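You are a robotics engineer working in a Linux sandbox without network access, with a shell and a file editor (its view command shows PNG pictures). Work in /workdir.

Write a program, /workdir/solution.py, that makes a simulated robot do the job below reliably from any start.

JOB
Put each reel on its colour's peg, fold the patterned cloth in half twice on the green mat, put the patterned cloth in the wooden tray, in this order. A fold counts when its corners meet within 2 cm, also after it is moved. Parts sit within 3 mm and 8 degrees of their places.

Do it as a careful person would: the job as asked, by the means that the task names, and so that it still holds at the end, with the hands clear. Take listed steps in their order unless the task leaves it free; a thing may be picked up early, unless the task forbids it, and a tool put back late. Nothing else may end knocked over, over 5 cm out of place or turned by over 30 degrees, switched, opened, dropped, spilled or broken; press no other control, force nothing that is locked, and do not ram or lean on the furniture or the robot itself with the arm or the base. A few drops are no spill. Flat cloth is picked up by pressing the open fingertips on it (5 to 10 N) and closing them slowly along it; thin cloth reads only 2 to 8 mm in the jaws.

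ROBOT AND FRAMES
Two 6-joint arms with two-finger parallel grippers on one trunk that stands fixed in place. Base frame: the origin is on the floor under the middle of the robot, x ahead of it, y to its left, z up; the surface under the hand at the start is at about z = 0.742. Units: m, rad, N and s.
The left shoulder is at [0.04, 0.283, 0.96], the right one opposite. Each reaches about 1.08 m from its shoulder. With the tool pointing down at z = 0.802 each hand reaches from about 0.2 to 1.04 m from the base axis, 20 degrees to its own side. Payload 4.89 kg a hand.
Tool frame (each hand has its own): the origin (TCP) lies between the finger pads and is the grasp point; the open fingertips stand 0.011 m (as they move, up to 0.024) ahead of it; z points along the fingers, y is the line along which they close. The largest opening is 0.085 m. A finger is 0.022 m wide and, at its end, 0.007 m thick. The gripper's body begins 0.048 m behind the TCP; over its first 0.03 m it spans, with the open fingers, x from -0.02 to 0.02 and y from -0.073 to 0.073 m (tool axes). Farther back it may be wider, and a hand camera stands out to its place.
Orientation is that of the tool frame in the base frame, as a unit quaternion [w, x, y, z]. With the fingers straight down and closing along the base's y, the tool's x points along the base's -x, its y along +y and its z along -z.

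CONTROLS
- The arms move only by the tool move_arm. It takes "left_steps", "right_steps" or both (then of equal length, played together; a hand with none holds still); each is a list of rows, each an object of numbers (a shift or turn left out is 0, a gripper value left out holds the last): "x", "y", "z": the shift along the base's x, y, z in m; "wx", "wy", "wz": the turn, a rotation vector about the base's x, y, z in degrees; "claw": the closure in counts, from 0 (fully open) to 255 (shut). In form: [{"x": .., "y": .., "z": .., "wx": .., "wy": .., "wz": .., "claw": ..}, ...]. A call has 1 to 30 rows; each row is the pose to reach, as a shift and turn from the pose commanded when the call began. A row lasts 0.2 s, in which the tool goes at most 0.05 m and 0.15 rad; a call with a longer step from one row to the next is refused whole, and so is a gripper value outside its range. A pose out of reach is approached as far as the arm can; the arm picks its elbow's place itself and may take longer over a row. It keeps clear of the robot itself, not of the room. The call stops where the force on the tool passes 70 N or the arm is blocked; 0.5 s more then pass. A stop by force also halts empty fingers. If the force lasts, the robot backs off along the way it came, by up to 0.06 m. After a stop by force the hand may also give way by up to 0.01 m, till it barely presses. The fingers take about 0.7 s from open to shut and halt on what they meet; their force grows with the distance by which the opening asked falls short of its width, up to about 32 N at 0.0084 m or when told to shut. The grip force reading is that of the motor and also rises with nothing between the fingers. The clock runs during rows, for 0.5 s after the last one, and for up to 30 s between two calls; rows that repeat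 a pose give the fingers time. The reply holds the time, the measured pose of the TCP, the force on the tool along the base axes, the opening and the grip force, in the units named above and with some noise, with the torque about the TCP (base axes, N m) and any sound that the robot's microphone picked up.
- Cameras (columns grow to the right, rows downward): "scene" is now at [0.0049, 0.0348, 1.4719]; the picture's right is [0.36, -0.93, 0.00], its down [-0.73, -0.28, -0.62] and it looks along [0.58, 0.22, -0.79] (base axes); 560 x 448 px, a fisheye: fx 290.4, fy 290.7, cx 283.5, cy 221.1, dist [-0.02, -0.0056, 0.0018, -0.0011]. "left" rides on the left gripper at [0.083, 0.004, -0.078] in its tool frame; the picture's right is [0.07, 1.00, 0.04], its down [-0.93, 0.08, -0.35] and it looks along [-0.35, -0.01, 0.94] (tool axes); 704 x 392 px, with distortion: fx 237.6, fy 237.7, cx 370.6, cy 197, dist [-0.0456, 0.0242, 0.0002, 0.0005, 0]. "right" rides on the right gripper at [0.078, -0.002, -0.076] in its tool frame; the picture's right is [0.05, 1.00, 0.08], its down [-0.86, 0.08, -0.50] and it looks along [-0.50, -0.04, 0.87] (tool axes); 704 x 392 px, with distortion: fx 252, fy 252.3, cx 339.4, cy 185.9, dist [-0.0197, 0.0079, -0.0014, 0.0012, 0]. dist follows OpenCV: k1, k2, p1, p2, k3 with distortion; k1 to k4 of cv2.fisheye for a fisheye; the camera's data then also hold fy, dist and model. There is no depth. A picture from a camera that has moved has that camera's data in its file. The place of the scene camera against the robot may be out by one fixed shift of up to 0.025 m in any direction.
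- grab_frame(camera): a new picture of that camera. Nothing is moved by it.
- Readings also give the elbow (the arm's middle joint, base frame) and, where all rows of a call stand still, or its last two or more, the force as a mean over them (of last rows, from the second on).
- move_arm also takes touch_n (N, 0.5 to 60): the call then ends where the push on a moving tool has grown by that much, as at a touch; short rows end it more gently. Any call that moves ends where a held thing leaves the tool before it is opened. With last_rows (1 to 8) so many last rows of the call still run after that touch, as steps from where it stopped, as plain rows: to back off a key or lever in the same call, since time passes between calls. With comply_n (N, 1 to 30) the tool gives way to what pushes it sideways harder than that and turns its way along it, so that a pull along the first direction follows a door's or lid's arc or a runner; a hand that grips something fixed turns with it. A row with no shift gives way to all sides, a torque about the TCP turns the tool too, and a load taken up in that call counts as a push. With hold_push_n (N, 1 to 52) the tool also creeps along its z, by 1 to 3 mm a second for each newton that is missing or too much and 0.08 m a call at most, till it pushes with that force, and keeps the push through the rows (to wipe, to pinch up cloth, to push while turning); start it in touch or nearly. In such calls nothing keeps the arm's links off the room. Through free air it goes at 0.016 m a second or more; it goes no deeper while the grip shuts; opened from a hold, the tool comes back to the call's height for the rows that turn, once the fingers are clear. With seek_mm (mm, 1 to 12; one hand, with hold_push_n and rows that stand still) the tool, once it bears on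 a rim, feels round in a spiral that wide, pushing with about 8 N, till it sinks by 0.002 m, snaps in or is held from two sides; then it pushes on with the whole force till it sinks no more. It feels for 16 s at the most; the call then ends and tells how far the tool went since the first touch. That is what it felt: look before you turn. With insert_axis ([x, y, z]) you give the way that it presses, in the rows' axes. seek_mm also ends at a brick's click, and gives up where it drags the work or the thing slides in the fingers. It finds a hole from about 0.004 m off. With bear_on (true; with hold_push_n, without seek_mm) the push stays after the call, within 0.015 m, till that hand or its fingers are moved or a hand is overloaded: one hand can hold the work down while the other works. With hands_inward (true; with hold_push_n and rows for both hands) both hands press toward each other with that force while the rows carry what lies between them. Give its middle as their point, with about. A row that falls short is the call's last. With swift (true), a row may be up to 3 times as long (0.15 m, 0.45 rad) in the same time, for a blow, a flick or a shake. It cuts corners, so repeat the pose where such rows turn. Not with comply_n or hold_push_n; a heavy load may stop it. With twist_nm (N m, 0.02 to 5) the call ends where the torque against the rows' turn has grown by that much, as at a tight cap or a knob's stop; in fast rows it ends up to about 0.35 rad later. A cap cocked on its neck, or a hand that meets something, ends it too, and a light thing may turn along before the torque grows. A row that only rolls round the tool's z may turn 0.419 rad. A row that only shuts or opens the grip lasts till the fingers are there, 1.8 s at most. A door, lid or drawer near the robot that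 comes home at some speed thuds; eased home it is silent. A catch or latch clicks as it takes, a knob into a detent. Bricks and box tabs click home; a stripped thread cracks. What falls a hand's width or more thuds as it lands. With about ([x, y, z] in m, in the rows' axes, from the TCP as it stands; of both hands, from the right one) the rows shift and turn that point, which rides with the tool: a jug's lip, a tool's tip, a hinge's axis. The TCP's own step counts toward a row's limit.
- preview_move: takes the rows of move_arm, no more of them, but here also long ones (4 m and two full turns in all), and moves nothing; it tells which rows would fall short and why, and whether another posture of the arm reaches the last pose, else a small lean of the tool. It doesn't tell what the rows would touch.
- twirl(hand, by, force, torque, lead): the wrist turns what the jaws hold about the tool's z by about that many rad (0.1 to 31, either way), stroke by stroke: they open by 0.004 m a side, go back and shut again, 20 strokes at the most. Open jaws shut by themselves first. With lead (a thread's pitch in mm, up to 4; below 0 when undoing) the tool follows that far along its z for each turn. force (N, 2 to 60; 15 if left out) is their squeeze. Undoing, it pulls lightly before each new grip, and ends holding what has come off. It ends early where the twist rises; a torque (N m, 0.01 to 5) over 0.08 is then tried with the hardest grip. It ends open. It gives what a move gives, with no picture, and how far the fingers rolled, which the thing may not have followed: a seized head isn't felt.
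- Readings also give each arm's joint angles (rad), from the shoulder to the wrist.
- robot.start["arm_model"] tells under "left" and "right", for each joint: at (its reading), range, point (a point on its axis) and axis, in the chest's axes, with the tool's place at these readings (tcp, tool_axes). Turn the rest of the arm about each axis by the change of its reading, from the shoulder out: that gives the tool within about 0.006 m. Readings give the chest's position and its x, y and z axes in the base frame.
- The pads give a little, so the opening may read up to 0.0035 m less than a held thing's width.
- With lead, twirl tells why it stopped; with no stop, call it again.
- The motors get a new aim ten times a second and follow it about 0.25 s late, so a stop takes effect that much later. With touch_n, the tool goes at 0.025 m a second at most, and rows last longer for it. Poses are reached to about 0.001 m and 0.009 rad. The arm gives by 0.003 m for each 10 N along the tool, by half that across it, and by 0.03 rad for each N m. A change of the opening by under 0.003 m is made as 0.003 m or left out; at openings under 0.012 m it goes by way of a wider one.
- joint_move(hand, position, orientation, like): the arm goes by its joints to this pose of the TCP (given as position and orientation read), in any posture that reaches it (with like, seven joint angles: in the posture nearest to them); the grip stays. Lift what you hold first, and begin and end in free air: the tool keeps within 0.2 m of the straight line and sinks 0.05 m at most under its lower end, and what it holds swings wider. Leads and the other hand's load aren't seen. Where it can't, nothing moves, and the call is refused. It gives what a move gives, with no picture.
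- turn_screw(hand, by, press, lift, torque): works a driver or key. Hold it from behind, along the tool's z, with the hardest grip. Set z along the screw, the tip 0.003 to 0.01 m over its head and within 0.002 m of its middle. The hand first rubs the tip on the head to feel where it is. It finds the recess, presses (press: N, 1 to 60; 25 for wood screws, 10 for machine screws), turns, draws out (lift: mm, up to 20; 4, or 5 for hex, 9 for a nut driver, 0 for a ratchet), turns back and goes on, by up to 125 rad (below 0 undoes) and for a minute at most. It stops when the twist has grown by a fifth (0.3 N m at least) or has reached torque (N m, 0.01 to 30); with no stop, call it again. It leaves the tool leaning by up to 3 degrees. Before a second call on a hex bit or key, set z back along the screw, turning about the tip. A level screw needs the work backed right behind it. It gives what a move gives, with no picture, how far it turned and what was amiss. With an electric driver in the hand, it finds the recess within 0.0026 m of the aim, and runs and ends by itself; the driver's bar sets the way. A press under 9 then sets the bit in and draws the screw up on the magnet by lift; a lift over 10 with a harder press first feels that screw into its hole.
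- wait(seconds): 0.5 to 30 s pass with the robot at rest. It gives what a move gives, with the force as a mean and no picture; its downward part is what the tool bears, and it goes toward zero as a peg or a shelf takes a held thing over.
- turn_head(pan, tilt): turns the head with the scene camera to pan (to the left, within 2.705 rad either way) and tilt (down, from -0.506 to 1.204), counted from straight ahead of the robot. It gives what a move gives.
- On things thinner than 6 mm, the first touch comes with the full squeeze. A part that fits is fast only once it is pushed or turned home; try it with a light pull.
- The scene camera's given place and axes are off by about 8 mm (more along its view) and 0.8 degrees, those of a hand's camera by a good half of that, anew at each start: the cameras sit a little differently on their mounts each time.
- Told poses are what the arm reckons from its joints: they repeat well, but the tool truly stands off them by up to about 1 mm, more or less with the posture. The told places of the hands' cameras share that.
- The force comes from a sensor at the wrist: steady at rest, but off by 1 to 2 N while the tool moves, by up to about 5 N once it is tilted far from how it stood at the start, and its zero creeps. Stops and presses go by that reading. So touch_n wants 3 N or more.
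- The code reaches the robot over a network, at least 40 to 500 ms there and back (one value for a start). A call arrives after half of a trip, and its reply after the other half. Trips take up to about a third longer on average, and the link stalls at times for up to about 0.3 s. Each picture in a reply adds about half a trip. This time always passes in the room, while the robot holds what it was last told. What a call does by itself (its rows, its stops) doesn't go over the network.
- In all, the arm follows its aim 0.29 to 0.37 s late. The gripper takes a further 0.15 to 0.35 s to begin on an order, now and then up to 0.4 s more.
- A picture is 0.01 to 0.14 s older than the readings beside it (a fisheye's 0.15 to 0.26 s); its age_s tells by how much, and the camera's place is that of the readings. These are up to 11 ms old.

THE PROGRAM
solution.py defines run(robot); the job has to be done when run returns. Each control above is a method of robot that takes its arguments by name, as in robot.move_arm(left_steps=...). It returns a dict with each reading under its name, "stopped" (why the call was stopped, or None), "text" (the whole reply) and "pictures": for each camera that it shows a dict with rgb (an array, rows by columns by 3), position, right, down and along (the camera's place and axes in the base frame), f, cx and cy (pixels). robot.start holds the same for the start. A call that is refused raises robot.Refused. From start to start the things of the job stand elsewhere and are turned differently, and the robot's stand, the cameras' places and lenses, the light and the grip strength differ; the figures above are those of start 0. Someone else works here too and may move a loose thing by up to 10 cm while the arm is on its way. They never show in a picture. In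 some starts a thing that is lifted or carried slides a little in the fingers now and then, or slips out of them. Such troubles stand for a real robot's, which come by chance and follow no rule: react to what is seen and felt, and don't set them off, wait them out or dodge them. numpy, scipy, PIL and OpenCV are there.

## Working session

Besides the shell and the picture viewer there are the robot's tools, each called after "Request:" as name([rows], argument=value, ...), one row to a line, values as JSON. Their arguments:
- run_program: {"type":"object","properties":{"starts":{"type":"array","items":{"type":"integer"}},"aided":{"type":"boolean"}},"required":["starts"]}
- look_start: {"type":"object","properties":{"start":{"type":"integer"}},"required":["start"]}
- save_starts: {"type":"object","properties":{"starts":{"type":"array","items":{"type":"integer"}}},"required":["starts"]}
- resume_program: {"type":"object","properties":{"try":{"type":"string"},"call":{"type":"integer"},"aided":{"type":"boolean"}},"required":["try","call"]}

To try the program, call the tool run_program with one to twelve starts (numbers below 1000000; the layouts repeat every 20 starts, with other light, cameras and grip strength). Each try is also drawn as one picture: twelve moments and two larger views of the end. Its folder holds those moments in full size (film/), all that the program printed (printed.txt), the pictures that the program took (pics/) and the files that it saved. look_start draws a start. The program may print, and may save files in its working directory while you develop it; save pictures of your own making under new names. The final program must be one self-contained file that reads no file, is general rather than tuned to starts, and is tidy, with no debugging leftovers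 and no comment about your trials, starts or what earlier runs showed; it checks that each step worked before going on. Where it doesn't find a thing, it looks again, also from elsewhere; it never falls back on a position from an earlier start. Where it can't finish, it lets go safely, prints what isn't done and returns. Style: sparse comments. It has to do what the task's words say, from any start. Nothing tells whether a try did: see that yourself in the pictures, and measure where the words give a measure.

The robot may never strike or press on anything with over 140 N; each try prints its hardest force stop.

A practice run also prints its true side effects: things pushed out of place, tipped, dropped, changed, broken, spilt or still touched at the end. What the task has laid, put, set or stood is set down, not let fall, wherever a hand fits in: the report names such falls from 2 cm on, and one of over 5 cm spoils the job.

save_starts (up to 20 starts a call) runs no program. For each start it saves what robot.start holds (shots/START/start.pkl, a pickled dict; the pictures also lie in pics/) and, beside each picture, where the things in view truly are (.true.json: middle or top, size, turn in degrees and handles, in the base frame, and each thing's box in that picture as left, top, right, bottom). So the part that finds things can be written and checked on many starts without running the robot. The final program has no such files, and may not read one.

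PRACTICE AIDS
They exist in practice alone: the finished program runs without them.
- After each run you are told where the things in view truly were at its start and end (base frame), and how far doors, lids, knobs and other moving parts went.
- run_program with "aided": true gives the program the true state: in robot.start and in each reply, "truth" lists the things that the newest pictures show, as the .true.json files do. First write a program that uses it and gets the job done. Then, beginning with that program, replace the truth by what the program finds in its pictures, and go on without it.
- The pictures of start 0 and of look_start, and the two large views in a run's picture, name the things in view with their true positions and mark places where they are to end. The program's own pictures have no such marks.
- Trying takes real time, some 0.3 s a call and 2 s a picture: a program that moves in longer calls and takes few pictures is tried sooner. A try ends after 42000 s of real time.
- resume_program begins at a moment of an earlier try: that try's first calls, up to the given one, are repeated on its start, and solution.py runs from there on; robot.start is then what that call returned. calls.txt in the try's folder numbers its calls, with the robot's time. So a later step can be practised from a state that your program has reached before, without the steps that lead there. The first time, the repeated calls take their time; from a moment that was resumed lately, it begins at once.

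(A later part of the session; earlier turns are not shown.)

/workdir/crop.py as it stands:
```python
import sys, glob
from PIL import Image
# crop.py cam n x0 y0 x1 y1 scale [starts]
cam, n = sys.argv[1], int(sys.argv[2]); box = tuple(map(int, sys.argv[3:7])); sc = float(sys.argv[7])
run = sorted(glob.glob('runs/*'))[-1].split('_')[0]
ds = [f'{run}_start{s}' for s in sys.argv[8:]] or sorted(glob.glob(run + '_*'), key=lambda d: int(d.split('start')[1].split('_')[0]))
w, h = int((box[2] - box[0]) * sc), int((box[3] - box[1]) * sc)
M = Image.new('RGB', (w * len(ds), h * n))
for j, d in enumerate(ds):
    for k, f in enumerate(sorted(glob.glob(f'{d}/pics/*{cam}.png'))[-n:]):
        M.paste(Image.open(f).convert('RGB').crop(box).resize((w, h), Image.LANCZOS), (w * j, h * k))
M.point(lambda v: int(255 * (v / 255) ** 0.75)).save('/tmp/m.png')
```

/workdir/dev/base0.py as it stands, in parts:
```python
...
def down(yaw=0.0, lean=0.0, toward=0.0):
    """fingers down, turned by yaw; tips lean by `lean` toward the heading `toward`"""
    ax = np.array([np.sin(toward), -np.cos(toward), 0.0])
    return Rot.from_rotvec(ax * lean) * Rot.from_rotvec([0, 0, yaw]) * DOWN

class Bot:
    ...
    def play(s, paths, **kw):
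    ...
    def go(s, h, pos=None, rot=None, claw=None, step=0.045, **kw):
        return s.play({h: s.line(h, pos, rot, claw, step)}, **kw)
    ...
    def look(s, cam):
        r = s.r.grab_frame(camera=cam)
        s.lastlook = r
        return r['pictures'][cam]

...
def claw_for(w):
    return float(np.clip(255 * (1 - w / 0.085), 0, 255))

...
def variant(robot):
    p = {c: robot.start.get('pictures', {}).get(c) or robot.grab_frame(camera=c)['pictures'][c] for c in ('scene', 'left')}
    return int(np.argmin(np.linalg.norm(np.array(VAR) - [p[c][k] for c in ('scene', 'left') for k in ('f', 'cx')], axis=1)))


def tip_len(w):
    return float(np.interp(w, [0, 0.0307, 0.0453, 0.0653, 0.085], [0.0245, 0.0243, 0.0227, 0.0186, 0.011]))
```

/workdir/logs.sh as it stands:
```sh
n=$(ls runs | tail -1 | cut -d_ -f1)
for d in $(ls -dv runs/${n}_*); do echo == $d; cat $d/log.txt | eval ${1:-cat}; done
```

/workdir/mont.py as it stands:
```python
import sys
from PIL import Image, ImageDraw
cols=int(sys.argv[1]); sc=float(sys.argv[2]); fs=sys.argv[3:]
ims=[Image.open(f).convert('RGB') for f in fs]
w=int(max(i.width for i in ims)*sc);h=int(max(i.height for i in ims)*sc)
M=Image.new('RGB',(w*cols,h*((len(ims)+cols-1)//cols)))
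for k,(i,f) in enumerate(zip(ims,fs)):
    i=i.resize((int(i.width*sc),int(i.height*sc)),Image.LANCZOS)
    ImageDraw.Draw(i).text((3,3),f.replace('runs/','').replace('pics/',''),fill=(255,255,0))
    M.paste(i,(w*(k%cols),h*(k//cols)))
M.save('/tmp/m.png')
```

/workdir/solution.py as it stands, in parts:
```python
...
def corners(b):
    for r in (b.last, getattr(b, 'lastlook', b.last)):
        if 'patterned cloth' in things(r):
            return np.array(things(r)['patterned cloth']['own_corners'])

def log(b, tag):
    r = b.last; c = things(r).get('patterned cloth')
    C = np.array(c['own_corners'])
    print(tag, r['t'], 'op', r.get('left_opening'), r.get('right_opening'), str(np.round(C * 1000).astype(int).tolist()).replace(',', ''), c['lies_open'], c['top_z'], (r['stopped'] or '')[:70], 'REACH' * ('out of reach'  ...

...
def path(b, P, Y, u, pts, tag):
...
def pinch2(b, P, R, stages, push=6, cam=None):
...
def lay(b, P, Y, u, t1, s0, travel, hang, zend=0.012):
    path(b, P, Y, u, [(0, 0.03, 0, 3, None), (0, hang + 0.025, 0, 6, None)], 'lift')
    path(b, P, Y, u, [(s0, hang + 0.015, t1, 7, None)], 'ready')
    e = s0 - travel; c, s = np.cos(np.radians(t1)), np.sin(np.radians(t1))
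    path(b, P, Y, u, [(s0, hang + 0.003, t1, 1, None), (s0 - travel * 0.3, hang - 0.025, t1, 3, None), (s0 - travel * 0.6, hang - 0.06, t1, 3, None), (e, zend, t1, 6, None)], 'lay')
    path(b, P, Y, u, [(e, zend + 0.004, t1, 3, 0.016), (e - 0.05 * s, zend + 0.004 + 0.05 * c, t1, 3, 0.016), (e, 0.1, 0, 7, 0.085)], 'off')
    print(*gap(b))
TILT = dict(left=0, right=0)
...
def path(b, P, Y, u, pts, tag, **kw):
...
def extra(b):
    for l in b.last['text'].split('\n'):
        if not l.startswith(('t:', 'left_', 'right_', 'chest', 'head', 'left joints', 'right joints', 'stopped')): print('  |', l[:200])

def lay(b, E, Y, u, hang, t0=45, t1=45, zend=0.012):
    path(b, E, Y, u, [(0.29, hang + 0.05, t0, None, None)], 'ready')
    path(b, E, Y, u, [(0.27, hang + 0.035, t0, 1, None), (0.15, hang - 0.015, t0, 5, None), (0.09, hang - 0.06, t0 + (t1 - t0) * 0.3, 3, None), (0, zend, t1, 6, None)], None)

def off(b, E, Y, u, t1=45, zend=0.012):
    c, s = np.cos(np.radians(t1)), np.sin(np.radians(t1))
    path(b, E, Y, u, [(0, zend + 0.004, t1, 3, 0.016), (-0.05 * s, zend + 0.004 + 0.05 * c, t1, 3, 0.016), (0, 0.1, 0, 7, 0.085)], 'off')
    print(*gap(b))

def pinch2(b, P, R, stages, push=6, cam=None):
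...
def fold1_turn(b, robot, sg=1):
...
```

Request:
run_program(starts=[11,31,51,71,91,111], aided=true)

```text
start 11: the program ran to its end; ended at 121 s after 35 calls; force stops 0; side effects: none; picture: runs/016_start11/film.png
truly, at the start (base frame, m): blue thread reel middle [0.537, -0.279, 0.761], turned 87.0 degrees; yellow thread reel middle [0.49, -0.426, 0.761], turned 171.0 degrees; red thread reel middle [0.517, -0.359, 0.761], turned -63.0 degrees; patterned cloth middle [0.656, 0.022, 0.743], its own corners [[0.828, -0.165, 0.742], [0.845, 0.191, 0.742], [0.485, 0.209, 0.742], [0.469, -0.15, 0.742]], 100% lying open; green mat top [0.664, 0.051, 0.742], turned 85.0 degrees; order tray top [0.7, -0.332, 0.745], turned -99.0 degrees; reel holder middle [0.437, -0.323, 0.761], turned -95.0 degrees; wooden tray middle [0.7, -0.332, 0.756], turned -99.0 degrees
truly, at the end (base frame, m): blue thread reel middle [0.537, -0.279, 0.761], turned 87.0 degrees; yellow thread reel middle [0.49, -0.426, 0.761], turned 171.0 degrees; red thread reel middle [0.517, -0.359, 0.761], turned -63.0 degrees; patterned cloth middle [0.616, 0.008, 0.754], its own corners [[0.693, 0.103, 0.745], [0.69, 0.101, 0.742], [0.725, 0.057, 0.742], [0.722, -0.001, 0.761]], 27% lying open; green mat top [0.664, 0.051, 0.742], turned 85.0 degrees; order tray top [0.7, -0.332, 0.745], turned -99.0 degrees; reel holder middle [0.437, -0.323, 0.761], turned -95.0 degrees; wooden tray middle [0.7, -0.332, 0.756], turned -99.0 degrees

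start 31: the program ran to its end; ended at 125 s after 35 calls; force stops 0; side effects: none; picture: runs/016_start31/film.png
truly, at the start (base frame, m): blue thread reel middle [0.537, -0.279, 0.761], turned 87.0 degrees; yellow thread reel middle [0.49, -0.426, 0.761], turned 171.0 degrees; red thread reel middle [0.517, -0.359, 0.761], turned -63.0 degrees; patterned cloth middle [0.656, 0.022, 0.743], its own corners [[0.828, -0.165, 0.742], [0.845, 0.191, 0.742], [0.485, 0.209, 0.742], [0.469, -0.15, 0.742]], 100% lying open; green mat top [0.664, 0.051, 0.742], turned 85.0 degrees; order tray top [0.7, -0.332, 0.745], turned -99.0 degrees; reel holder middle [0.437, -0.323, 0.761], turned -95.0 degrees; wooden tray middle [0.7, -0.332, 0.756], turned -99.0 degrees
truly, at the end (base frame, m): blue thread reel middle [0.537, -0.279, 0.761], turned 87.0 degrees; yellow thread reel middle [0.49, -0.426, 0.761], turned 171.0 degrees; red thread reel middle [0.517, -0.359, 0.761], turned -63.0 degrees; patterned cloth middle [0.62, -0.01, 0.752], its own corners [[0.699, 0.102, 0.742], [0.692, 0.087, 0.742], [0.696, -0.076, 0.743], [0.751, -0.08, 0.744]], 30% lying open; green mat top [0.664, 0.051, 0.742], turned 85.0 degrees; order tray top [0.7, -0.332, 0.745], turned -99.0 degrees; reel holder middle [0.437, -0.323, 0.761], turned -95.0 degrees; wooden tray middle [0.7, -0.332, 0.756], turned -99.0 degrees

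start 51: the program ran to its end; ended at 84 s after 35 calls; force stops 0; side effects: none; picture: runs/016_start51/film.png
truly, at the start (base frame, m): blue thread reel middle [0.537, -0.279, 0.761], turned 87.0 degrees; yellow thread reel middle [0.49, -0.426, 0.761], turned 171.0 degrees; red thread reel middle [0.517, -0.359, 0.761], turned -63.0 degrees; patterned cloth middle [0.656, 0.022, 0.743], its own corners [[0.828, -0.165, 0.742], [0.845, 0.191, 0.742], [0.485, 0.209, 0.742], [0.469, -0.15, 0.742]], 100% lying open; green mat top [0.664, 0.051, 0.742], turned 85.0 degrees; order tray top [0.7, -0.332, 0.745], turned -99.0 degrees; reel holder middle [0.437, -0.323, 0.761], turned -95.0 degrees; wooden tray middle [0.7, -0.332, 0.756], turned -99.0 degrees
truly, at the end (base frame, m): blue thread reel middle [0.537, -0.279, 0.761], turned 87.0 degrees; yellow thread reel middle [0.49, -0.426, 0.761], turned 171.0 degrees; red thread reel middle [0.517, -0.359, 0.761], turned -63.0 degrees; patterned cloth middle [0.613, 0.029, 0.744], its own corners [[0.703, 0.108, 0.743], [0.701, 0.108, 0.742], [0.705, 0.106, 0.743], [0.706, 0.103, 0.743]], 24% lying open; green mat top [0.664, 0.051, 0.742], turned 85.0 degrees; order tray top [0.7, -0.332, 0.745], turned -99.0 degrees; reel holder middle [0.437, -0.323, 0.761], turned -95.0 degrees; wooden tray middle [0.7, -0.332, 0.756], turned -99.0 degrees

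start 71: the program ran to its end; ended at 126 s after 35 calls; force stops 0; side effects: none; picture: runs/016_start71/film.png
truly, at the start (base frame, m): blue thread reel middle [0.537, -0.279, 0.761], turned 87.0 degrees; yellow thread reel middle [0.49, -0.426, 0.761], turned 171.0 degrees; red thread reel middle [0.517, -0.359, 0.761], turned -63.0 degrees; patterned cloth middle [0.656, 0.022, 0.743], its own corners [[0.828, -0.165, 0.742], [0.845, 0.191, 0.742], [0.485, 0.209, 0.742], [0.469, -0.15, 0.742]], 100% lying open; green mat top [0.664, 0.051, 0.742], turned 85.0 degrees; order tray top [0.7, -0.332, 0.745], turned -99.0 degrees; wooden tray middle [0.7, -0.332, 0.756], turned -99.0 degrees; reel holder middle [0.437, -0.323, 0.761], turned -95.0 degrees
truly, at the end (base frame, m): blue thread reel middle [0.537, -0.279, 0.761], turned 87.0 degrees; yellow thread reel middle [0.49, -0.426, 0.761], turned 171.0 degrees; red thread reel middle [0.517, -0.359, 0.761], turned -63.0 degrees; patterned cloth middle [0.612, 0.002, 0.749], its own corners [[0.682, 0.102, 0.742], [0.683, 0.101, 0.742], [0.733, 0.043, 0.742], [0.723, -0.068, 0.756]], 30% lying open; green mat top [0.664, 0.051, 0.742], turned 85.0 degrees; order tray top [0.7, -0.332, 0.745], turned -99.0 degrees; reel holder middle [0.437, -0.323, 0.761], turned -95.0 degrees; wooden tray middle [0.7, -0.332, 0.756], turned -99.0 degrees

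start 91: the program ran to its end; ended at 106 s after 35 calls; force stops 0; side effects: none; picture: runs/016_start91/film.png
truly, at the start (base frame, m): blue thread reel middle [0.537, -0.279, 0.761], turned 87.0 degrees; yellow thread reel middle [0.49, -0.426, 0.761], turned 171.0 degrees; red thread reel middle [0.517, -0.359, 0.761], turned -63.0 degrees; patterned cloth middle [0.656, 0.022, 0.743], its own corners [[0.828, -0.165, 0.742], [0.845, 0.191, 0.742], [0.485, 0.209, 0.742], [0.469, -0.15, 0.742]], 100% lying open; green mat top [0.664, 0.051, 0.742], turned 85.0 degrees; order tray top [0.7, -0.332, 0.745], turned -99.0 degrees; reel holder middle [0.437, -0.323, 0.761], turned -95.0 degrees; wooden tray middle [0.7, -0.332, 0.756], turned -99.0 degrees
truly, at the end (base frame, m): blue thread reel middle [0.537, -0.279, 0.761], turned 87.0 degrees; yellow thread reel middle [0.49, -0.426, 0.761], turned 171.0 degrees; red thread reel middle [0.517, -0.359, 0.761], turned -63.0 degrees; patterned cloth middle [0.616, 0.013, 0.752], its own corners [[0.695, 0.108, 0.742], [0.698, 0.101, 0.742], [0.729, 0.054, 0.742], [0.72, -0.004, 0.764]], 27% lying open; green mat top [0.664, 0.051, 0.742], turned 85.0 degrees; order tray top [0.7, -0.332, 0.745], turned -99.0 degrees; reel holder middle [0.437, -0.323, 0.761], turned -95.0 degrees; wooden tray middle [0.7, -0.332, 0.756], turned -99.0 degrees; teal t-shirt middle [0.693, 0.515, 0.766], its own corners (two of the hem, then the upper outer ends) [[0.71, 0.505, 0.741], [0.681, 0.566, 0.741], [0.663, 0.604, 0.745], [0.752, 0.436, 0.741]], the middle of its top edge [0.702, 0.629, 0.741], 24% lying open

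start 111: the program ran to its end; ended at 131 s after 35 calls; force stops 0; side effects: none; picture: runs/016_start111/film.png
truly, at the start (base frame, m): blue thread reel middle [0.537, -0.279, 0.761], turned 87.0 degrees; yellow thread reel middle [0.49, -0.426, 0.761], turned 171.0 degrees; red thread reel middle [0.517, -0.359, 0.761], turned -63.0 degrees; patterned cloth middle [0.656, 0.022, 0.743], its own corners [[0.828, -0.165, 0.742], [0.845, 0.191, 0.742], [0.485, 0.209, 0.742], [0.469, -0.15, 0.742]], 100% lying open; green mat top [0.664, 0.051, 0.742], turned 85.0 degrees; order tray top [0.7, -0.332, 0.745], turned -99.0 degrees; reel holder middle [0.437, -0.323, 0.761], turned -95.0 degrees; wooden tray middle [0.7, -0.332, 0.756], turned -99.0 degrees
truly, at the end (base frame, m): blue thread reel middle [0.537, -0.279, 0.761], turned 87.0 degrees; yellow thread reel middle [0.49, -0.426, 0.761], turned 171.0 degrees; red thread reel middle [0.517, -0.359, 0.761], turned -63.0 degrees; patterned cloth middle [0.61, 0.015, 0.749], its own corners [[0.696, 0.095, 0.743], [0.69, 0.108, 0.742], [0.725, 0.036, 0.742], [0.699, -0.016, 0.743]], 26% lying open; green mat top [0.664, 0.051, 0.742], turned 85.0 degrees; order tray top [0.7, -0.332, 0.745], turned -99.0 degrees; reel holder middle [0.437, -0.323, 0.761], turned -95.0 degrees; wooden tray middle [0.7, -0.332, 0.756], turned -99.0 degrees; teal t-shirt middle [0.693, 0.515, 0.766], its own corners (two of the hem, then the upper outer ends) [[0.71, 0.505, 0.741], [0.681, 0.566, 0.741], [0.663, 0.604, 0.745], [0.752, 0.436, 0.741]], the middle of its top edge [0.702, 0.629, 0.741], 24% lying open
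```

```bash
cd /workdir && bash logs.sh "tail -n +5 | grep -v ready"; python3 crop.py left 5 255 110 455 310 1.5
```

```text
== runs/016_start11
f1 [1, 2] [1, 1] f2 [360, -19] [360, -20] max 361
pinch 109.7 op 0.0016 0.0019 [[796 105 742] [519 118 743] [517 118 742] [797 101 742]] 0.39 0.772  
lift 112.3 op 0.0016 0.0019 [[678 104 789] [631 108 790] [628 64 750] [646 2 742]] 0.11 0.957  
off 121.3 op 0.0852 0.0852 [[693 103 745] [690 101 742] [725 57 742] [722 -1 761]] 0.27 0.799  
f1 [-29, 104] [-35, 44] f2 [3, 2] [-3, -58] max 109
== runs/016_start31
f1 [0, 6] [1, 5] f2 [359, -16] [360, -17] max 360
pinch 113.6 op 0.002 0.002 [[806 105 742] [505 111 742] [504 107 742] [806 98 742]] 0.41 0.767  
lift 116.2 op 0.002 0.002 [[719 97 801] [607 92 792] [625 -46 742] [698 -53 742]] 0.19 0.96  
off 125.2 op 0.0852 0.0852 [[699 102 742] [692 87 742] [696 -76 743] [751 -80 744]] 0.3 0.785  
f1 [-52, 182] [-4, 163] f2 [7, 15] [55, -4] max 189
== runs/016_start51
f1 [2, 0] [3, 2] f2 [358, -27] [359, -25] max 361
pinch 70.2 op 0.002 0.002 [[806 100 743] [506 122 742] [507 122 742] [804 100 742]] 0.42 0.762  
lift 73.4 op 0.002 0.002 [[665 110 785] [638 112 786] [650 109 782] [664 109 785]] 0.07 0.954  
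off 83.6 op 0.0853 0.0853 [[703 108 743] [701 108 742] [705 106 743] [706 103 743]] 0.24 0.759  
f1 [-3, 5] [-4, 2] f2 [2, 0] [1, -3] max 7
== runs/016_start71
f1 [-1, 4] [-1, -2] f2 [359, -20] [359, -26] max 360
pinch 114.6 op 0.0015 0.002 [[789 101 742] [519 117 742] [520 120 742] [791 97 742]] 0.39 0.773  
lift 117.2 op 0.0015 0.002 [[669 96 791] [631 107 785] [632 73 754] [677 -30 742]] 0.09 0.953  
off 126.2 op 0.0852 0.0852 [[682 102 742] [683 101 742] [733 43 742] [723 -68 756]] 0.3 0.774  
f1 [-41, 170] [-50, 58] f2 [-1, 1] [-10, -111] max 175
== runs/016_start91
f1 [0, 4] [1, 2] f2 [359, -24] [360, -26] max 360
pinch 91.5 op 0.0015 0.0024 [[798 104 742] [520 123 743] [520 122 742] [799 99 742]] 0.4 0.773  
lift 94.8 op 0.0015 0.0024 [[678 108 785] [648 108 782] [639 71 752] [666 14 742]] 0.09 0.953  
off 105.2 op 0.0851 0.0851 [[695 108 742] [698 101 742] [729 54 742] [720 -4 764]] 0.27 0.804  
f1 [-25, 112] [-31, 47] f2 [-3, 7] [-9, -58] max 116
== runs/016_start111
f1 [-2, 6] [-2, -1] f2 [359, -22] [359, -29] max 362
pinch 119.1 op 0.0016 0.0024 [[792 109 742] [518 124 742] [527 129 742] [794 102 742]] 0.39 0.772  
lift 121.7 op 0.0016 0.0024 [[666 115 793] [637 112 786] [623 66 757] [616 23 746]] 0.09 0.955  
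off 130.9 op 0.0848 0.0848 [[696 95 743] [690 108 742] [725 36 742] [699 -16 743]] 0.26 0.785  
f1 [-3, 111] [-35, 72] f2 [6, -13] [-26, -52] max 124
```

View /tmp/m.png

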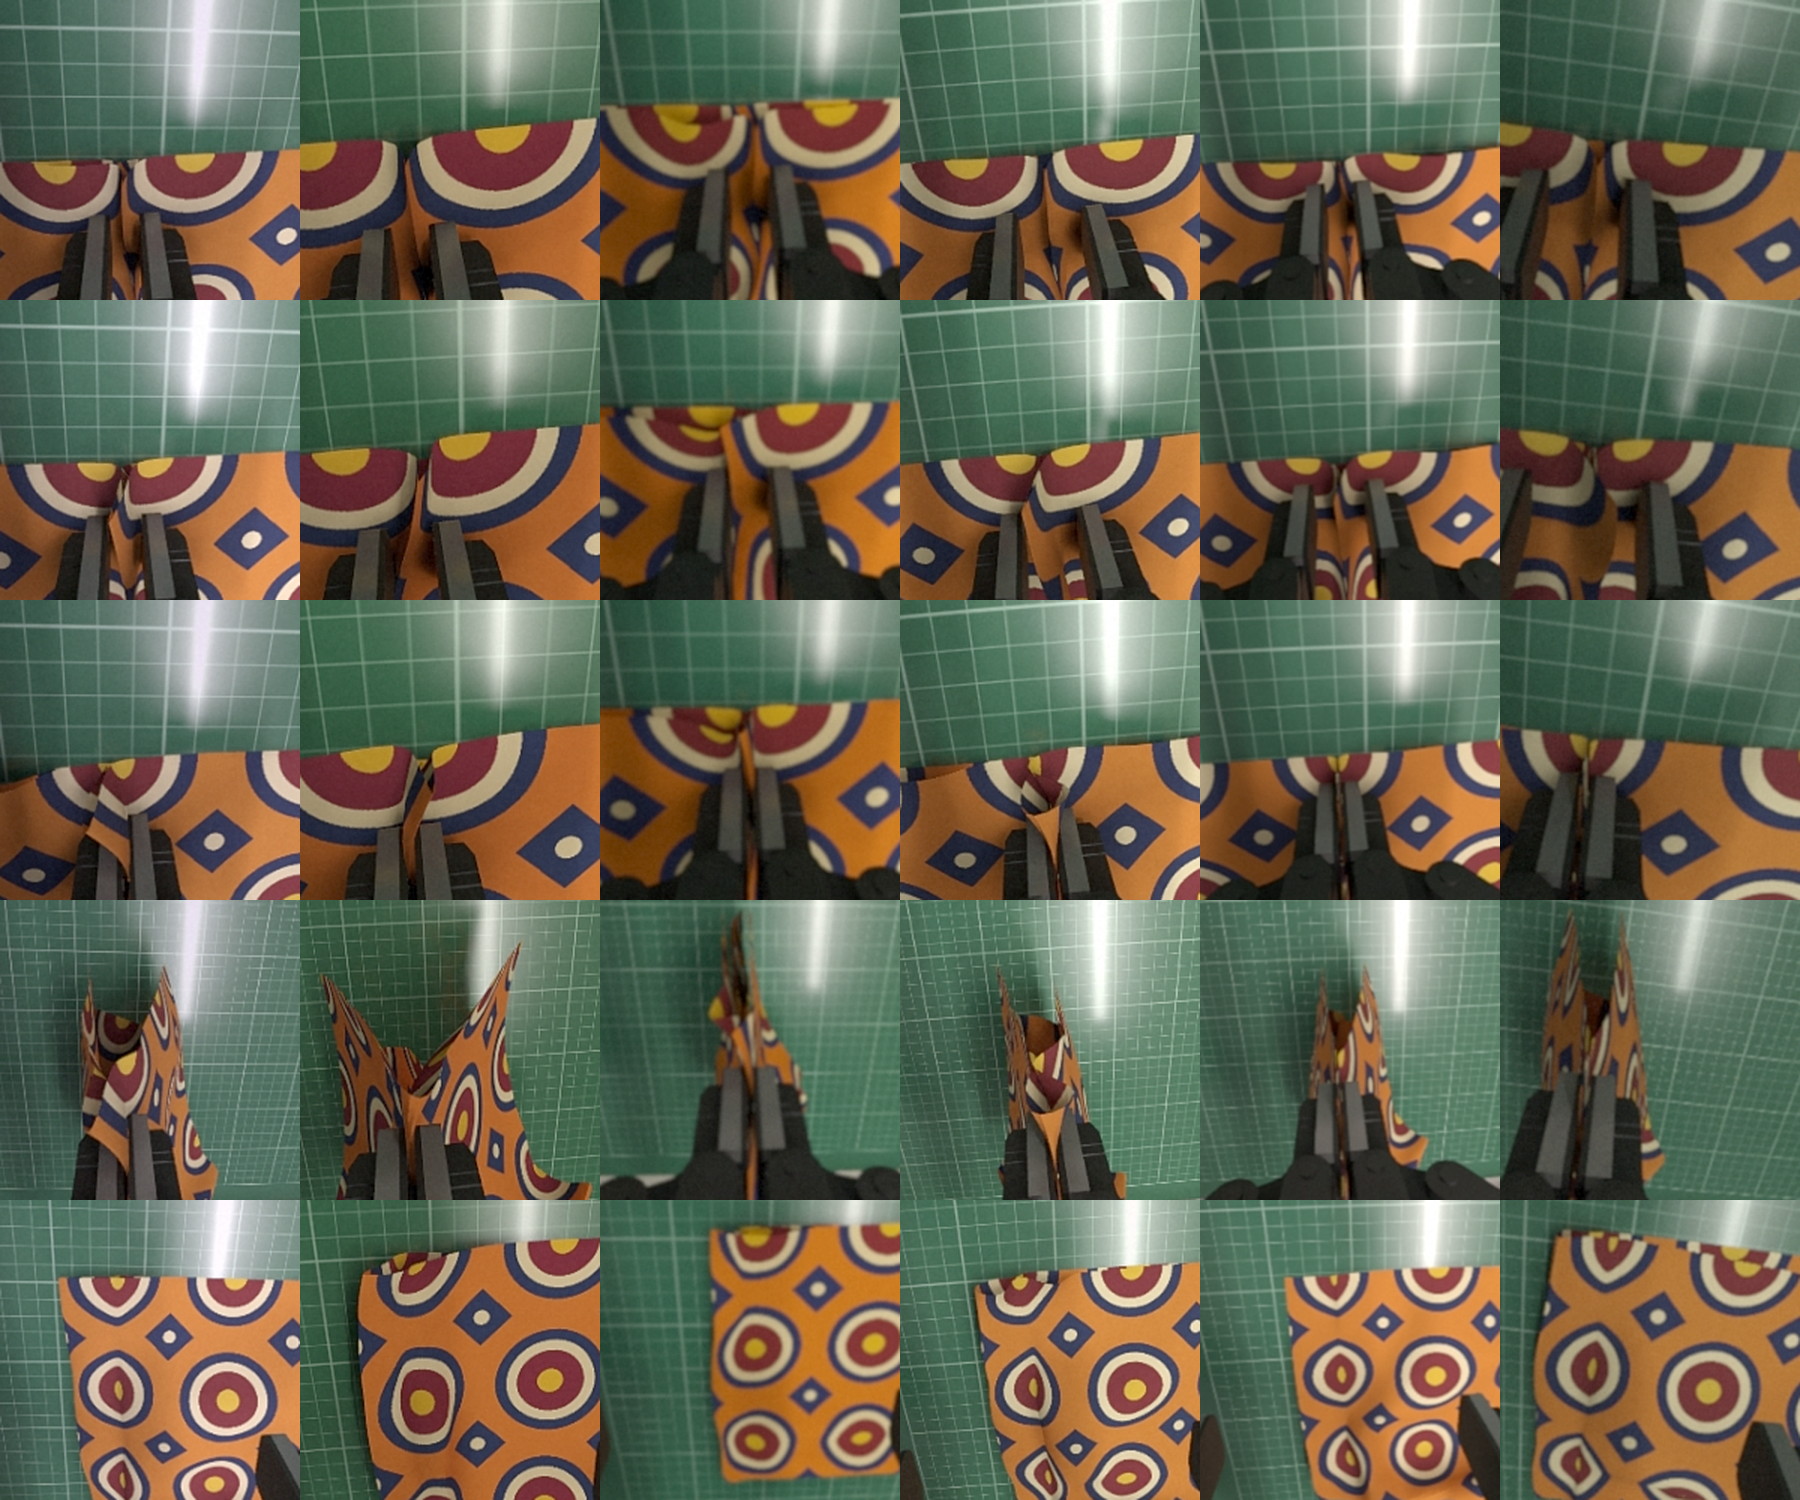

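```bash
cd /workdir && sed -n 14,24p runs/016_start11/calls.txt; cat > dev/e15.py <<'E'

def run(robot):
    b = Bot(robot)
    b.look('scene')
    C = corners(b); z = C[:, 2].min()
    u = C[0] + C[3] - C[1] - C[2]; u[2] = 0; u /= np.linalg.norm(u); v = np.cross(Z, u); yaw = np.arctan2(u[1], u[0])
    c = C.mean(0) - v * 0.089; c[2] = z
    R = down(yaw + np.pi / 2)
    for dx, st in ((0, [(0.036, 0.012), (0.04, 0)]), (0.11, [(0.07, 0)]), (-0.11, [(0.03, 0.006), (0.024, 0.006), (0.024, 0)])):
        P = c + v * 0.06 + u * (dx - np.sign(dx) * 0.03)
        b.go('left', P + v * 0.085 + Z * 0.055, down(yaw - np.pi / 2, np.radians(50), yaw - np.pi / 2), 0); extra(b)
        b.go('right', P + Z * 0.08, R, claw_for(st[0][0])); extra(b)
        for w, e in st:
            b.go('right', P + Z * (0.006 + tip_len(w)), R)
            b.go('right', None, None, claw_for(w))
            b.go('right', P, touch_n=3)
            for x in np.linspace(w, e, int(np.ceil((w - e) / 0.0125)) + 1):
                b.play(dict(right=[(*b.cmd['right'], claw_for(x))] * (2 if x else 5)), hold_push_n=6)
                b.look('left')
        log(b, 'p')
        b.go('right', P + Z * 0.04, step=0.01); b.look('left')
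        b.go('right', P + Z * 0.03); b.go('right', None, None, 180); b.go('right', P + Z * 0.1)
E
cat dev/base0.py dev/lib[1234].py dev/e15.py > solution.py
```

```text
14 51.6 s move_arm
15 53.0 s move_arm
16 57.5 s move_arm
17 58.5 s move_arm
18 60.8 s move_arm
19 61.9 s move_arm
20 63.3 s move_arm
21 64.7 s move_arm
22 76.2 s move_arm
23 76.3 s grab_frame
24 78.4 s move_arm
```

Request:
resume_program(try="016_start11", call=17, aided=true)

```text
start 11: the program ran to its end; ended at 171 s after 88 calls; force stops 0; side effects: none; picture: runs/017_start11/film.png
truly, at the start (base frame, m): blue thread reel middle [0.537, -0.279, 0.761], turned 87.0 degrees; yellow thread reel middle [0.49, -0.426, 0.761], turned 171.0 degrees; red thread reel middle [0.517, -0.359, 0.761], turned -63.0 degrees; patterned cloth middle [0.656, 0.022, 0.743], its own corners [[0.828, -0.165, 0.742], [0.845, 0.191, 0.742], [0.485, 0.209, 0.742], [0.469, -0.15, 0.742]], 100% lying open; green mat top [0.664, 0.051, 0.742], turned 85.0 degrees; order tray top [0.7, -0.332, 0.745], turned -99.0 degrees; reel holder middle [0.437, -0.323, 0.761], turned -95.0 degrees; wooden tray middle [0.7, -0.332, 0.756], turned -99.0 degrees
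truly, at the end (base frame, m): yellow thread reel middle [0.49, -0.426, 0.761], turned 171.0 degrees; patterned cloth middle [0.646, 0.055, 0.748], its own corners [[0.739, 0.15, 0.744], [0.542, 0.14, 0.749], [0.537, 0.127, 0.742], [0.732, 0.148, 0.742]], 34% lying open; green mat top [0.664, 0.051, 0.742], turned 85.0 degrees; teal t-shirt middle [0.693, 0.515, 0.766], its own corners (two of the hem, then the upper outer ends) [[0.71, 0.505, 0.741], [0.681, 0.566, 0.741], [0.663, 0.604, 0.745], [0.752, 0.436, 0.741]], the middle of its top edge [0.702, 0.629, 0.741], 24% lying open; reel holder middle [0.437, -0.323, 0.761], turned -95.0 degrees; spray bottle middle [0.97, 0.375, 0.875], turned 170.0 degrees; wooden tray middle [0.7, -0.332, 0.756], turned -99.0 degrees
```

```bash
cd /workdir && bash logs.sh; ls runs | tail -1; ls runs/017*/pics/*left.png | wc -l; python3 mont.py 1 1 $(ls runs/017*/pics/*left.png | sed -n 4p)
```

```text
== runs/017_start11
p 86.8 op 0.0852 0.0016 [[804 138 743] [513 140 742] [527 147 742] [792 140 742]] 0.45 0.769  
p 121.5 op 0.0852 0.0019 [[782 132 746] [540 145 742] [553 152 742] [773 133 742]] 0.38 0.772  
p 166.2 op 0.0852 0.0016 [[739 150 744] [544 135 747] [542 124 742] [732 148 742]] 0.33 0.77  
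017_start11
27
```

View /tmp/m.png

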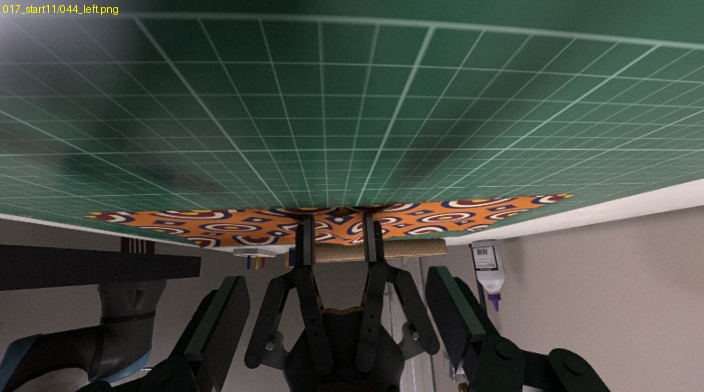

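```bash
cd /workdir && cat > side.py <<'E'
from PIL import Image
import glob,sys
d=sorted(glob.glob('runs/*'))[-1]
fs=sorted(glob.glob(d+'/pics/*left.png'))[-int(sys.argv[1]):]
M=Image.new('RGB',(1800,225*((len(fs)+4)//5)))
for k,f in enumerate(fs):
    M.paste(Image.open(f).convert('RGB').crop((280,192,400,267)).rotate(180).resize((360,225),Image.BICUBIC),(360*(k%5),225*(k//5)))
M.point(lambda v:int(255*(v/255)**0.55)).save('/tmp/m.png')
E
python3 side.py 25
```

```text
(no output)
```

View /tmp/m.png

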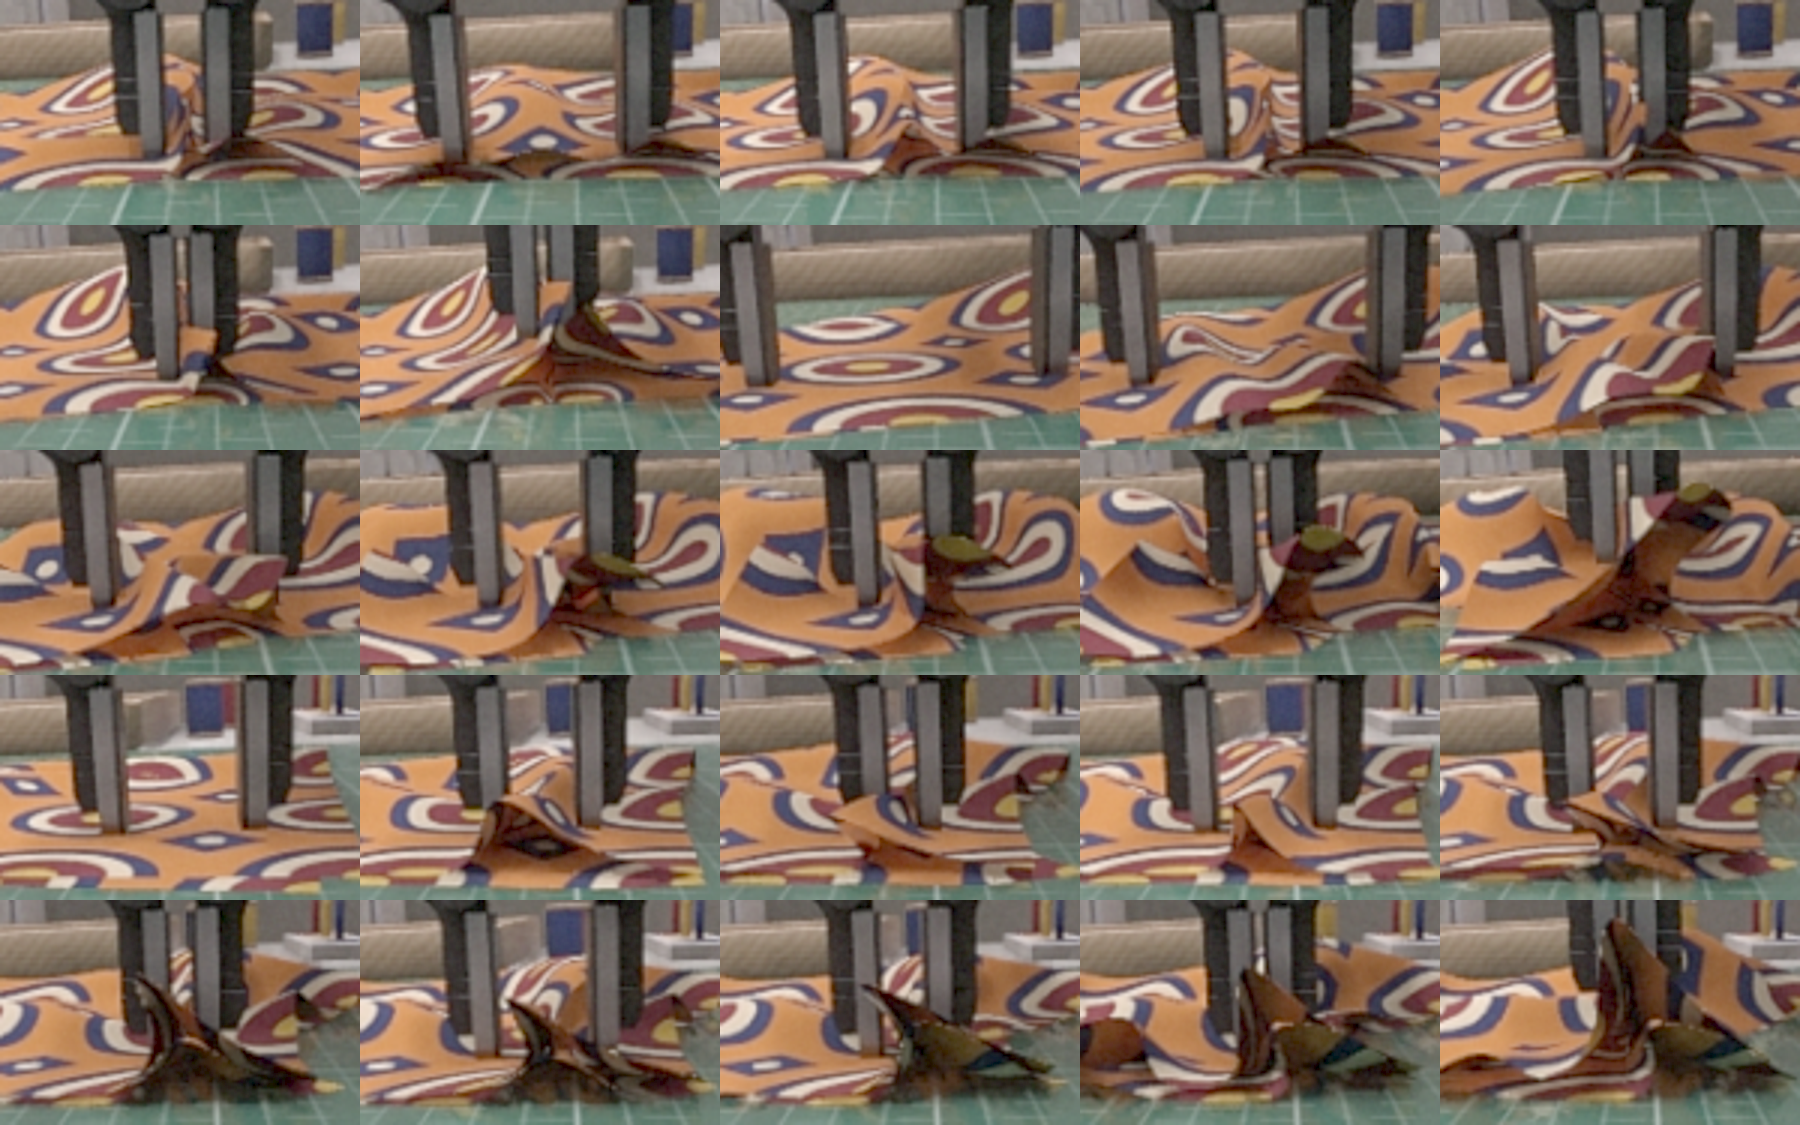

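```bash
cd /workdir && cat > dev/e16.py <<'E'

def run(robot):
    b = Bot(robot)
    k = variant(robot)
    c, u, v, yaw = fold1_turn(b, robot)
    a, hh = [(0.055, 0.005), (0.055, 0.03), (0.055, 0.06), (0.075, 0.03), (0.035, 0.04), (0.075, 0.06)][k]
    st = [(0.036, 0.012), (0.04, 0)]; hang = 0.148
    Y = dict(left=yaw - np.pi / 2, right=yaw + np.pi / 2)
    P = dict(left=c + v * 0.068, right=c - v * (0.09 - a))
    TILT['left'] = 20
    path(b, dict(left=P['left'] + v * 0.05), Y, u, [(0, 0.05, 0, None, 0.085)], None)
    pinch2(b, dict(right=P['right']), dict(right=down(Y['right'])), st, cam='left')
    path(b, dict(right=P['right']), Y, u, [(0, hh, 0, 4, None)], None)
    b.look('left')
    path(b, dict(left=P['left']), Y, u, [(0, hh + 0.04, 0, None, 0.07), (0, hh, 0, 3, 0.07), (0, hh, 0, 1, 0.03), (0, hh, 0, 5, 0)], 'left')
    b.look('left')
    path(b, P, Y, u, [(0, hang + 0.05, 0, 8, None)], 'lift')
    b.look('left')
    E = {h: P[h] - u * 0.1 for h in P}
    lay(b, E, Y, u, hang, 30, 45, 0.016); off(b, E, Y, u, 45, 0.016)
E
cat dev/base0.py dev/lib[1234].py dev/e16.py > solution.py
```

```text
(no output)
```

Request:
run_program(starts=[11,31,51,71,91,111], aided=true)

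```text
start 11: the program ran to its end; ended at 112 s after 35 calls; force stops 0; side effects: none; picture: runs/018_start11/film.png
truly, at the start (base frame, m): blue thread reel middle [0.537, -0.279, 0.761], turned 87.0 degrees; yellow thread reel middle [0.49, -0.426, 0.761], turned 171.0 degrees; red thread reel middle [0.517, -0.359, 0.761], turned -63.0 degrees; patterned cloth middle [0.656, 0.022, 0.743], its own corners [[0.828, -0.165, 0.742], [0.845, 0.191, 0.742], [0.485, 0.209, 0.742], [0.469, -0.15, 0.742]], 100% lying open; green mat top [0.664, 0.051, 0.742], turned 85.0 degrees; order tray top [0.7, -0.332, 0.745], turned -99.0 degrees; reel holder middle [0.437, -0.323, 0.761], turned -95.0 degrees; wooden tray middle [0.7, -0.332, 0.756], turned -99.0 degrees
truly, at the end (base frame, m): blue thread reel middle [0.537, -0.279, 0.761], turned 87.0 degrees; yellow thread reel middle [0.49, -0.426, 0.761], turned 171.0 degrees; red thread reel middle [0.517, -0.359, 0.761], turned -63.0 degrees; patterned cloth middle [0.603, 0.029, 0.746], its own corners [[0.677, 0.123, 0.743], [0.69, 0.106, 0.742], [0.701, 0.101, 0.743], [0.681, 0.114, 0.743]], 25% lying open; green mat top [0.664, 0.051, 0.742], turned 85.0 degrees; order tray top [0.7, -0.332, 0.745], turned -99.0 degrees; reel holder middle [0.437, -0.323, 0.761], turned -95.0 degrees; wooden tray middle [0.7, -0.332, 0.756], turned -99.0 degrees; teal t-shirt middle [0.693, 0.515, 0.766], its own corners (two of the hem, then the upper outer ends) [[0.71, 0.505, 0.741], [0.681, 0.566, 0.741], [0.663, 0.604, 0.745], [0.752, 0.436, 0.741]], the middle of its top edge [0.702, 0.629, 0.741], 24% lying open

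start 31: the program ran to its end; ended at 111 s after 35 calls; force stops 0; side effects: none; picture: runs/018_start31/film.png
truly, at the start (base frame, m): blue thread reel middle [0.537, -0.279, 0.761], turned 87.0 degrees; yellow thread reel middle [0.49, -0.426, 0.761], turned 171.0 degrees; red thread reel middle [0.517, -0.359, 0.761], turned -63.0 degrees; patterned cloth middle [0.656, 0.022, 0.743], its own corners [[0.828, -0.165, 0.742], [0.845, 0.191, 0.742], [0.485, 0.209, 0.742], [0.469, -0.15, 0.742]], 100% lying open; green mat top [0.664, 0.051, 0.742], turned 85.0 degrees; order tray top [0.7, -0.332, 0.745], turned -99.0 degrees; reel holder middle [0.437, -0.323, 0.761], turned -95.0 degrees; wooden tray middle [0.7, -0.332, 0.756], turned -99.0 degrees
truly, at the end (base frame, m): blue thread reel middle [0.537, -0.279, 0.761], turned 87.0 degrees; yellow thread reel middle [0.49, -0.426, 0.761], turned 171.0 degrees; red thread reel middle [0.517, -0.359, 0.761], turned -63.0 degrees; patterned cloth middle [0.612, 0.021, 0.746], its own corners [[0.704, 0.102, 0.743], [0.704, 0.093, 0.742], [0.717, 0.085, 0.742], [0.705, 0.1, 0.742]], 26% lying open; green mat top [0.664, 0.051, 0.742], turned 85.0 degrees; order tray top [0.7, -0.332, 0.745], turned -99.0 degrees; reel holder middle [0.437, -0.323, 0.761], turned -95.0 degrees; wooden tray middle [0.7, -0.332, 0.756], turned -99.0 degrees; teal t-shirt middle [0.693, 0.515, 0.766], its own corners (two of the hem, then the upper outer ends) [[0.71, 0.505, 0.741], [0.681, 0.566, 0.741], [0.663, 0.604, 0.745], [0.752, 0.436, 0.741]], the middle of its top edge [0.702, 0.629, 0.741], 24% lying open

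start 51: the program ran to its end; ended at 92 s after 35 calls; force stops 0; side effects: none; picture: runs/018_start51/film.png
truly, at the start (base frame, m): blue thread reel middle [0.537, -0.279, 0.761], turned 87.0 degrees; yellow thread reel middle [0.49, -0.426, 0.761], turned 171.0 degrees; red thread reel middle [0.517, -0.359, 0.761], turned -63.0 degrees; patterned cloth middle [0.656, 0.022, 0.743], its own corners [[0.828, -0.165, 0.742], [0.845, 0.191, 0.742], [0.485, 0.209, 0.742], [0.469, -0.15, 0.742]], 100% lying open; green mat top [0.664, 0.051, 0.742], turned 85.0 degrees; order tray top [0.7, -0.332, 0.745], turned -99.0 degrees; reel holder middle [0.437, -0.323, 0.761], turned -95.0 degrees; wooden tray middle [0.7, -0.332, 0.756], turned -99.0 degrees
truly, at the end (base frame, m): blue thread reel middle [0.537, -0.279, 0.761], turned 87.0 degrees; yellow thread reel middle [0.49, -0.426, 0.761], turned 171.0 degrees; red thread reel middle [0.517, -0.359, 0.761], turned -63.0 degrees; patterned cloth middle [0.613, 0.019, 0.746], its own corners [[0.704, 0.102, 0.743], [0.702, 0.086, 0.742], [0.725, 0.067, 0.742], [0.704, 0.102, 0.742]], 26% lying open; green mat top [0.664, 0.051, 0.742], turned 85.0 degrees; order tray top [0.7, -0.332, 0.745], turned -99.0 degrees; reel holder middle [0.437, -0.323, 0.761], turned -95.0 degrees; wooden tray middle [0.7, -0.332, 0.756], turned -99.0 degrees; teal t-shirt middle [0.693, 0.515, 0.766], its own corners (two of the hem, then the upper outer ends) [[0.71, 0.505, 0.741], [0.681, 0.566, 0.741], [0.663, 0.604, 0.745], [0.752, 0.436, 0.741]], the middle of its top edge [0.702, 0.629, 0.741], 24% lying open

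start 71: the program ran to its end; ended at 109 s after 35 calls; force stops 0; side effects: none; picture: runs/018_start71/film.png
truly, at the start (base frame, m): blue thread reel middle [0.537, -0.279, 0.761], turned 87.0 degrees; yellow thread reel middle [0.49, -0.426, 0.761], turned 171.0 degrees; red thread reel middle [0.517, -0.359, 0.761], turned -63.0 degrees; patterned cloth middle [0.656, 0.022, 0.743], its own corners [[0.828, -0.165, 0.742], [0.845, 0.191, 0.742], [0.485, 0.209, 0.742], [0.469, -0.15, 0.742]], 100% lying open; green mat top [0.664, 0.051, 0.742], turned 85.0 degrees; order tray top [0.7, -0.332, 0.745], turned -99.0 degrees; wooden tray middle [0.7, -0.332, 0.756], turned -99.0 degrees; reel holder middle [0.437, -0.323, 0.761], turned -95.0 degrees
truly, at the end (base frame, m): blue thread reel middle [0.537, -0.279, 0.761], turned 87.0 degrees; yellow thread reel middle [0.49, -0.426, 0.761], turned 171.0 degrees; red thread reel middle [0.517, -0.359, 0.761], turned -63.0 degrees; patterned cloth middle [0.635, 0.004, 0.755], its own corners [[0.699, 0.108, 0.742], [0.696, 0.089, 0.742], [0.729, 0.047, 0.742], [0.705, -0.065, 0.742]], 28% lying open; green mat top [0.664, 0.051, 0.742], turned 85.0 degrees; order tray top [0.7, -0.332, 0.745], turned -99.0 degrees; reel holder middle [0.437, -0.323, 0.761], turned -95.0 degrees; wooden tray middle [0.7, -0.332, 0.756], turned -99.0 degrees; teal t-shirt middle [0.693, 0.515, 0.766], its own corners (two of the hem, then the upper outer ends) [[0.71, 0.505, 0.741], [0.681, 0.566, 0.741], [0.663, 0.604, 0.745], [0.752, 0.436, 0.741]], the middle of its top edge [0.702, 0.629, 0.741], 24% lying open

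start 91: the program ran to its end; ended at 96 s after 35 calls; force stops 0; side effects: none; picture: runs/018_start91/film.png
truly, at the start (base frame, m): blue thread reel middle [0.537, -0.279, 0.761], turned 87.0 degrees; yellow thread reel middle [0.49, -0.426, 0.761], turned 171.0 degrees; red thread reel middle [0.517, -0.359, 0.761], turned -63.0 degrees; patterned cloth middle [0.656, 0.022, 0.743], its own corners [[0.828, -0.165, 0.742], [0.845, 0.191, 0.742], [0.485, 0.209, 0.742], [0.469, -0.15, 0.742]], 100% lying open; green mat top [0.664, 0.051, 0.742], turned 85.0 degrees; order tray top [0.7, -0.332, 0.745], turned -99.0 degrees; reel holder middle [0.437, -0.323, 0.761], turned -95.0 degrees; wooden tray middle [0.7, -0.332, 0.756], turned -99.0 degrees
truly, at the end (base frame, m): blue thread reel middle [0.537, -0.279, 0.761], turned 87.0 degrees; yellow thread reel middle [0.49, -0.426, 0.761], turned 171.0 degrees; red thread reel middle [0.517, -0.359, 0.761], turned -63.0 degrees; patterned cloth middle [0.619, 0.014, 0.747], its own corners [[0.712, 0.093, 0.742], [0.71, 0.082, 0.742], [0.742, 0.047, 0.742], [0.723, 0.077, 0.742]], 27% lying open; green mat top [0.664, 0.051, 0.742], turned 85.0 degrees; order tray top [0.7, -0.332, 0.745], turned -99.0 degrees; reel holder middle [0.437, -0.323, 0.761], turned -95.0 degrees; wooden tray middle [0.7, -0.332, 0.756], turned -99.0 degrees; teal t-shirt middle [0.693, 0.515, 0.766], its own corners (two of the hem, then the upper outer ends) [[0.71, 0.505, 0.741], [0.681, 0.566, 0.741], [0.663, 0.604, 0.745], [0.752, 0.436, 0.741]], the middle of its top edge [0.702, 0.629, 0.741], 24% lying open

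start 111: the program ran to its end; ended at 113 s after 35 calls; force stops 0; side effects: none; picture: runs/018_start111/film.png
truly, at the start (base frame, m): blue thread reel middle [0.537, -0.279, 0.761], turned 87.0 degrees; yellow thread reel middle [0.49, -0.426, 0.761], turned 171.0 degrees; red thread reel middle [0.517, -0.359, 0.761], turned -63.0 degrees; patterned cloth middle [0.656, 0.022, 0.743], its own corners [[0.828, -0.165, 0.742], [0.845, 0.191, 0.742], [0.485, 0.209, 0.742], [0.469, -0.15, 0.742]], 100% lying open; green mat top [0.664, 0.051, 0.742], turned 85.0 degrees; order tray top [0.7, -0.332, 0.745], turned -99.0 degrees; reel holder middle [0.437, -0.323, 0.761], turned -95.0 degrees; wooden tray middle [0.7, -0.332, 0.756], turned -99.0 degrees
truly, at the end (base frame, m): blue thread reel middle [0.537, -0.279, 0.761], turned 87.0 degrees; yellow thread reel middle [0.49, -0.426, 0.761], turned 171.0 degrees; red thread reel middle [0.517, -0.359, 0.761], turned -63.0 degrees; patterned cloth middle [0.611, 0.026, 0.749], its own corners [[0.695, 0.115, 0.742], [0.698, 0.104, 0.742], [0.71, 0.074, 0.752], [0.708, 0.094, 0.745]], 26% lying open; green mat top [0.664, 0.051, 0.742], turned 85.0 degrees; order tray top [0.7, -0.332, 0.745], turned -99.0 degrees; reel holder middle [0.437, -0.323, 0.761], turned -95.0 degrees; wooden tray middle [0.7, -0.332, 0.756], turned -99.0 degrees; teal t-shirt middle [0.693, 0.515, 0.766], its own corners (two of the hem, then the upper outer ends) [[0.71, 0.505, 0.741], [0.681, 0.566, 0.741], [0.663, 0.604, 0.745], [0.752, 0.436, 0.741]], the middle of its top edge [0.702, 0.629, 0.741], 24% lying open
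```

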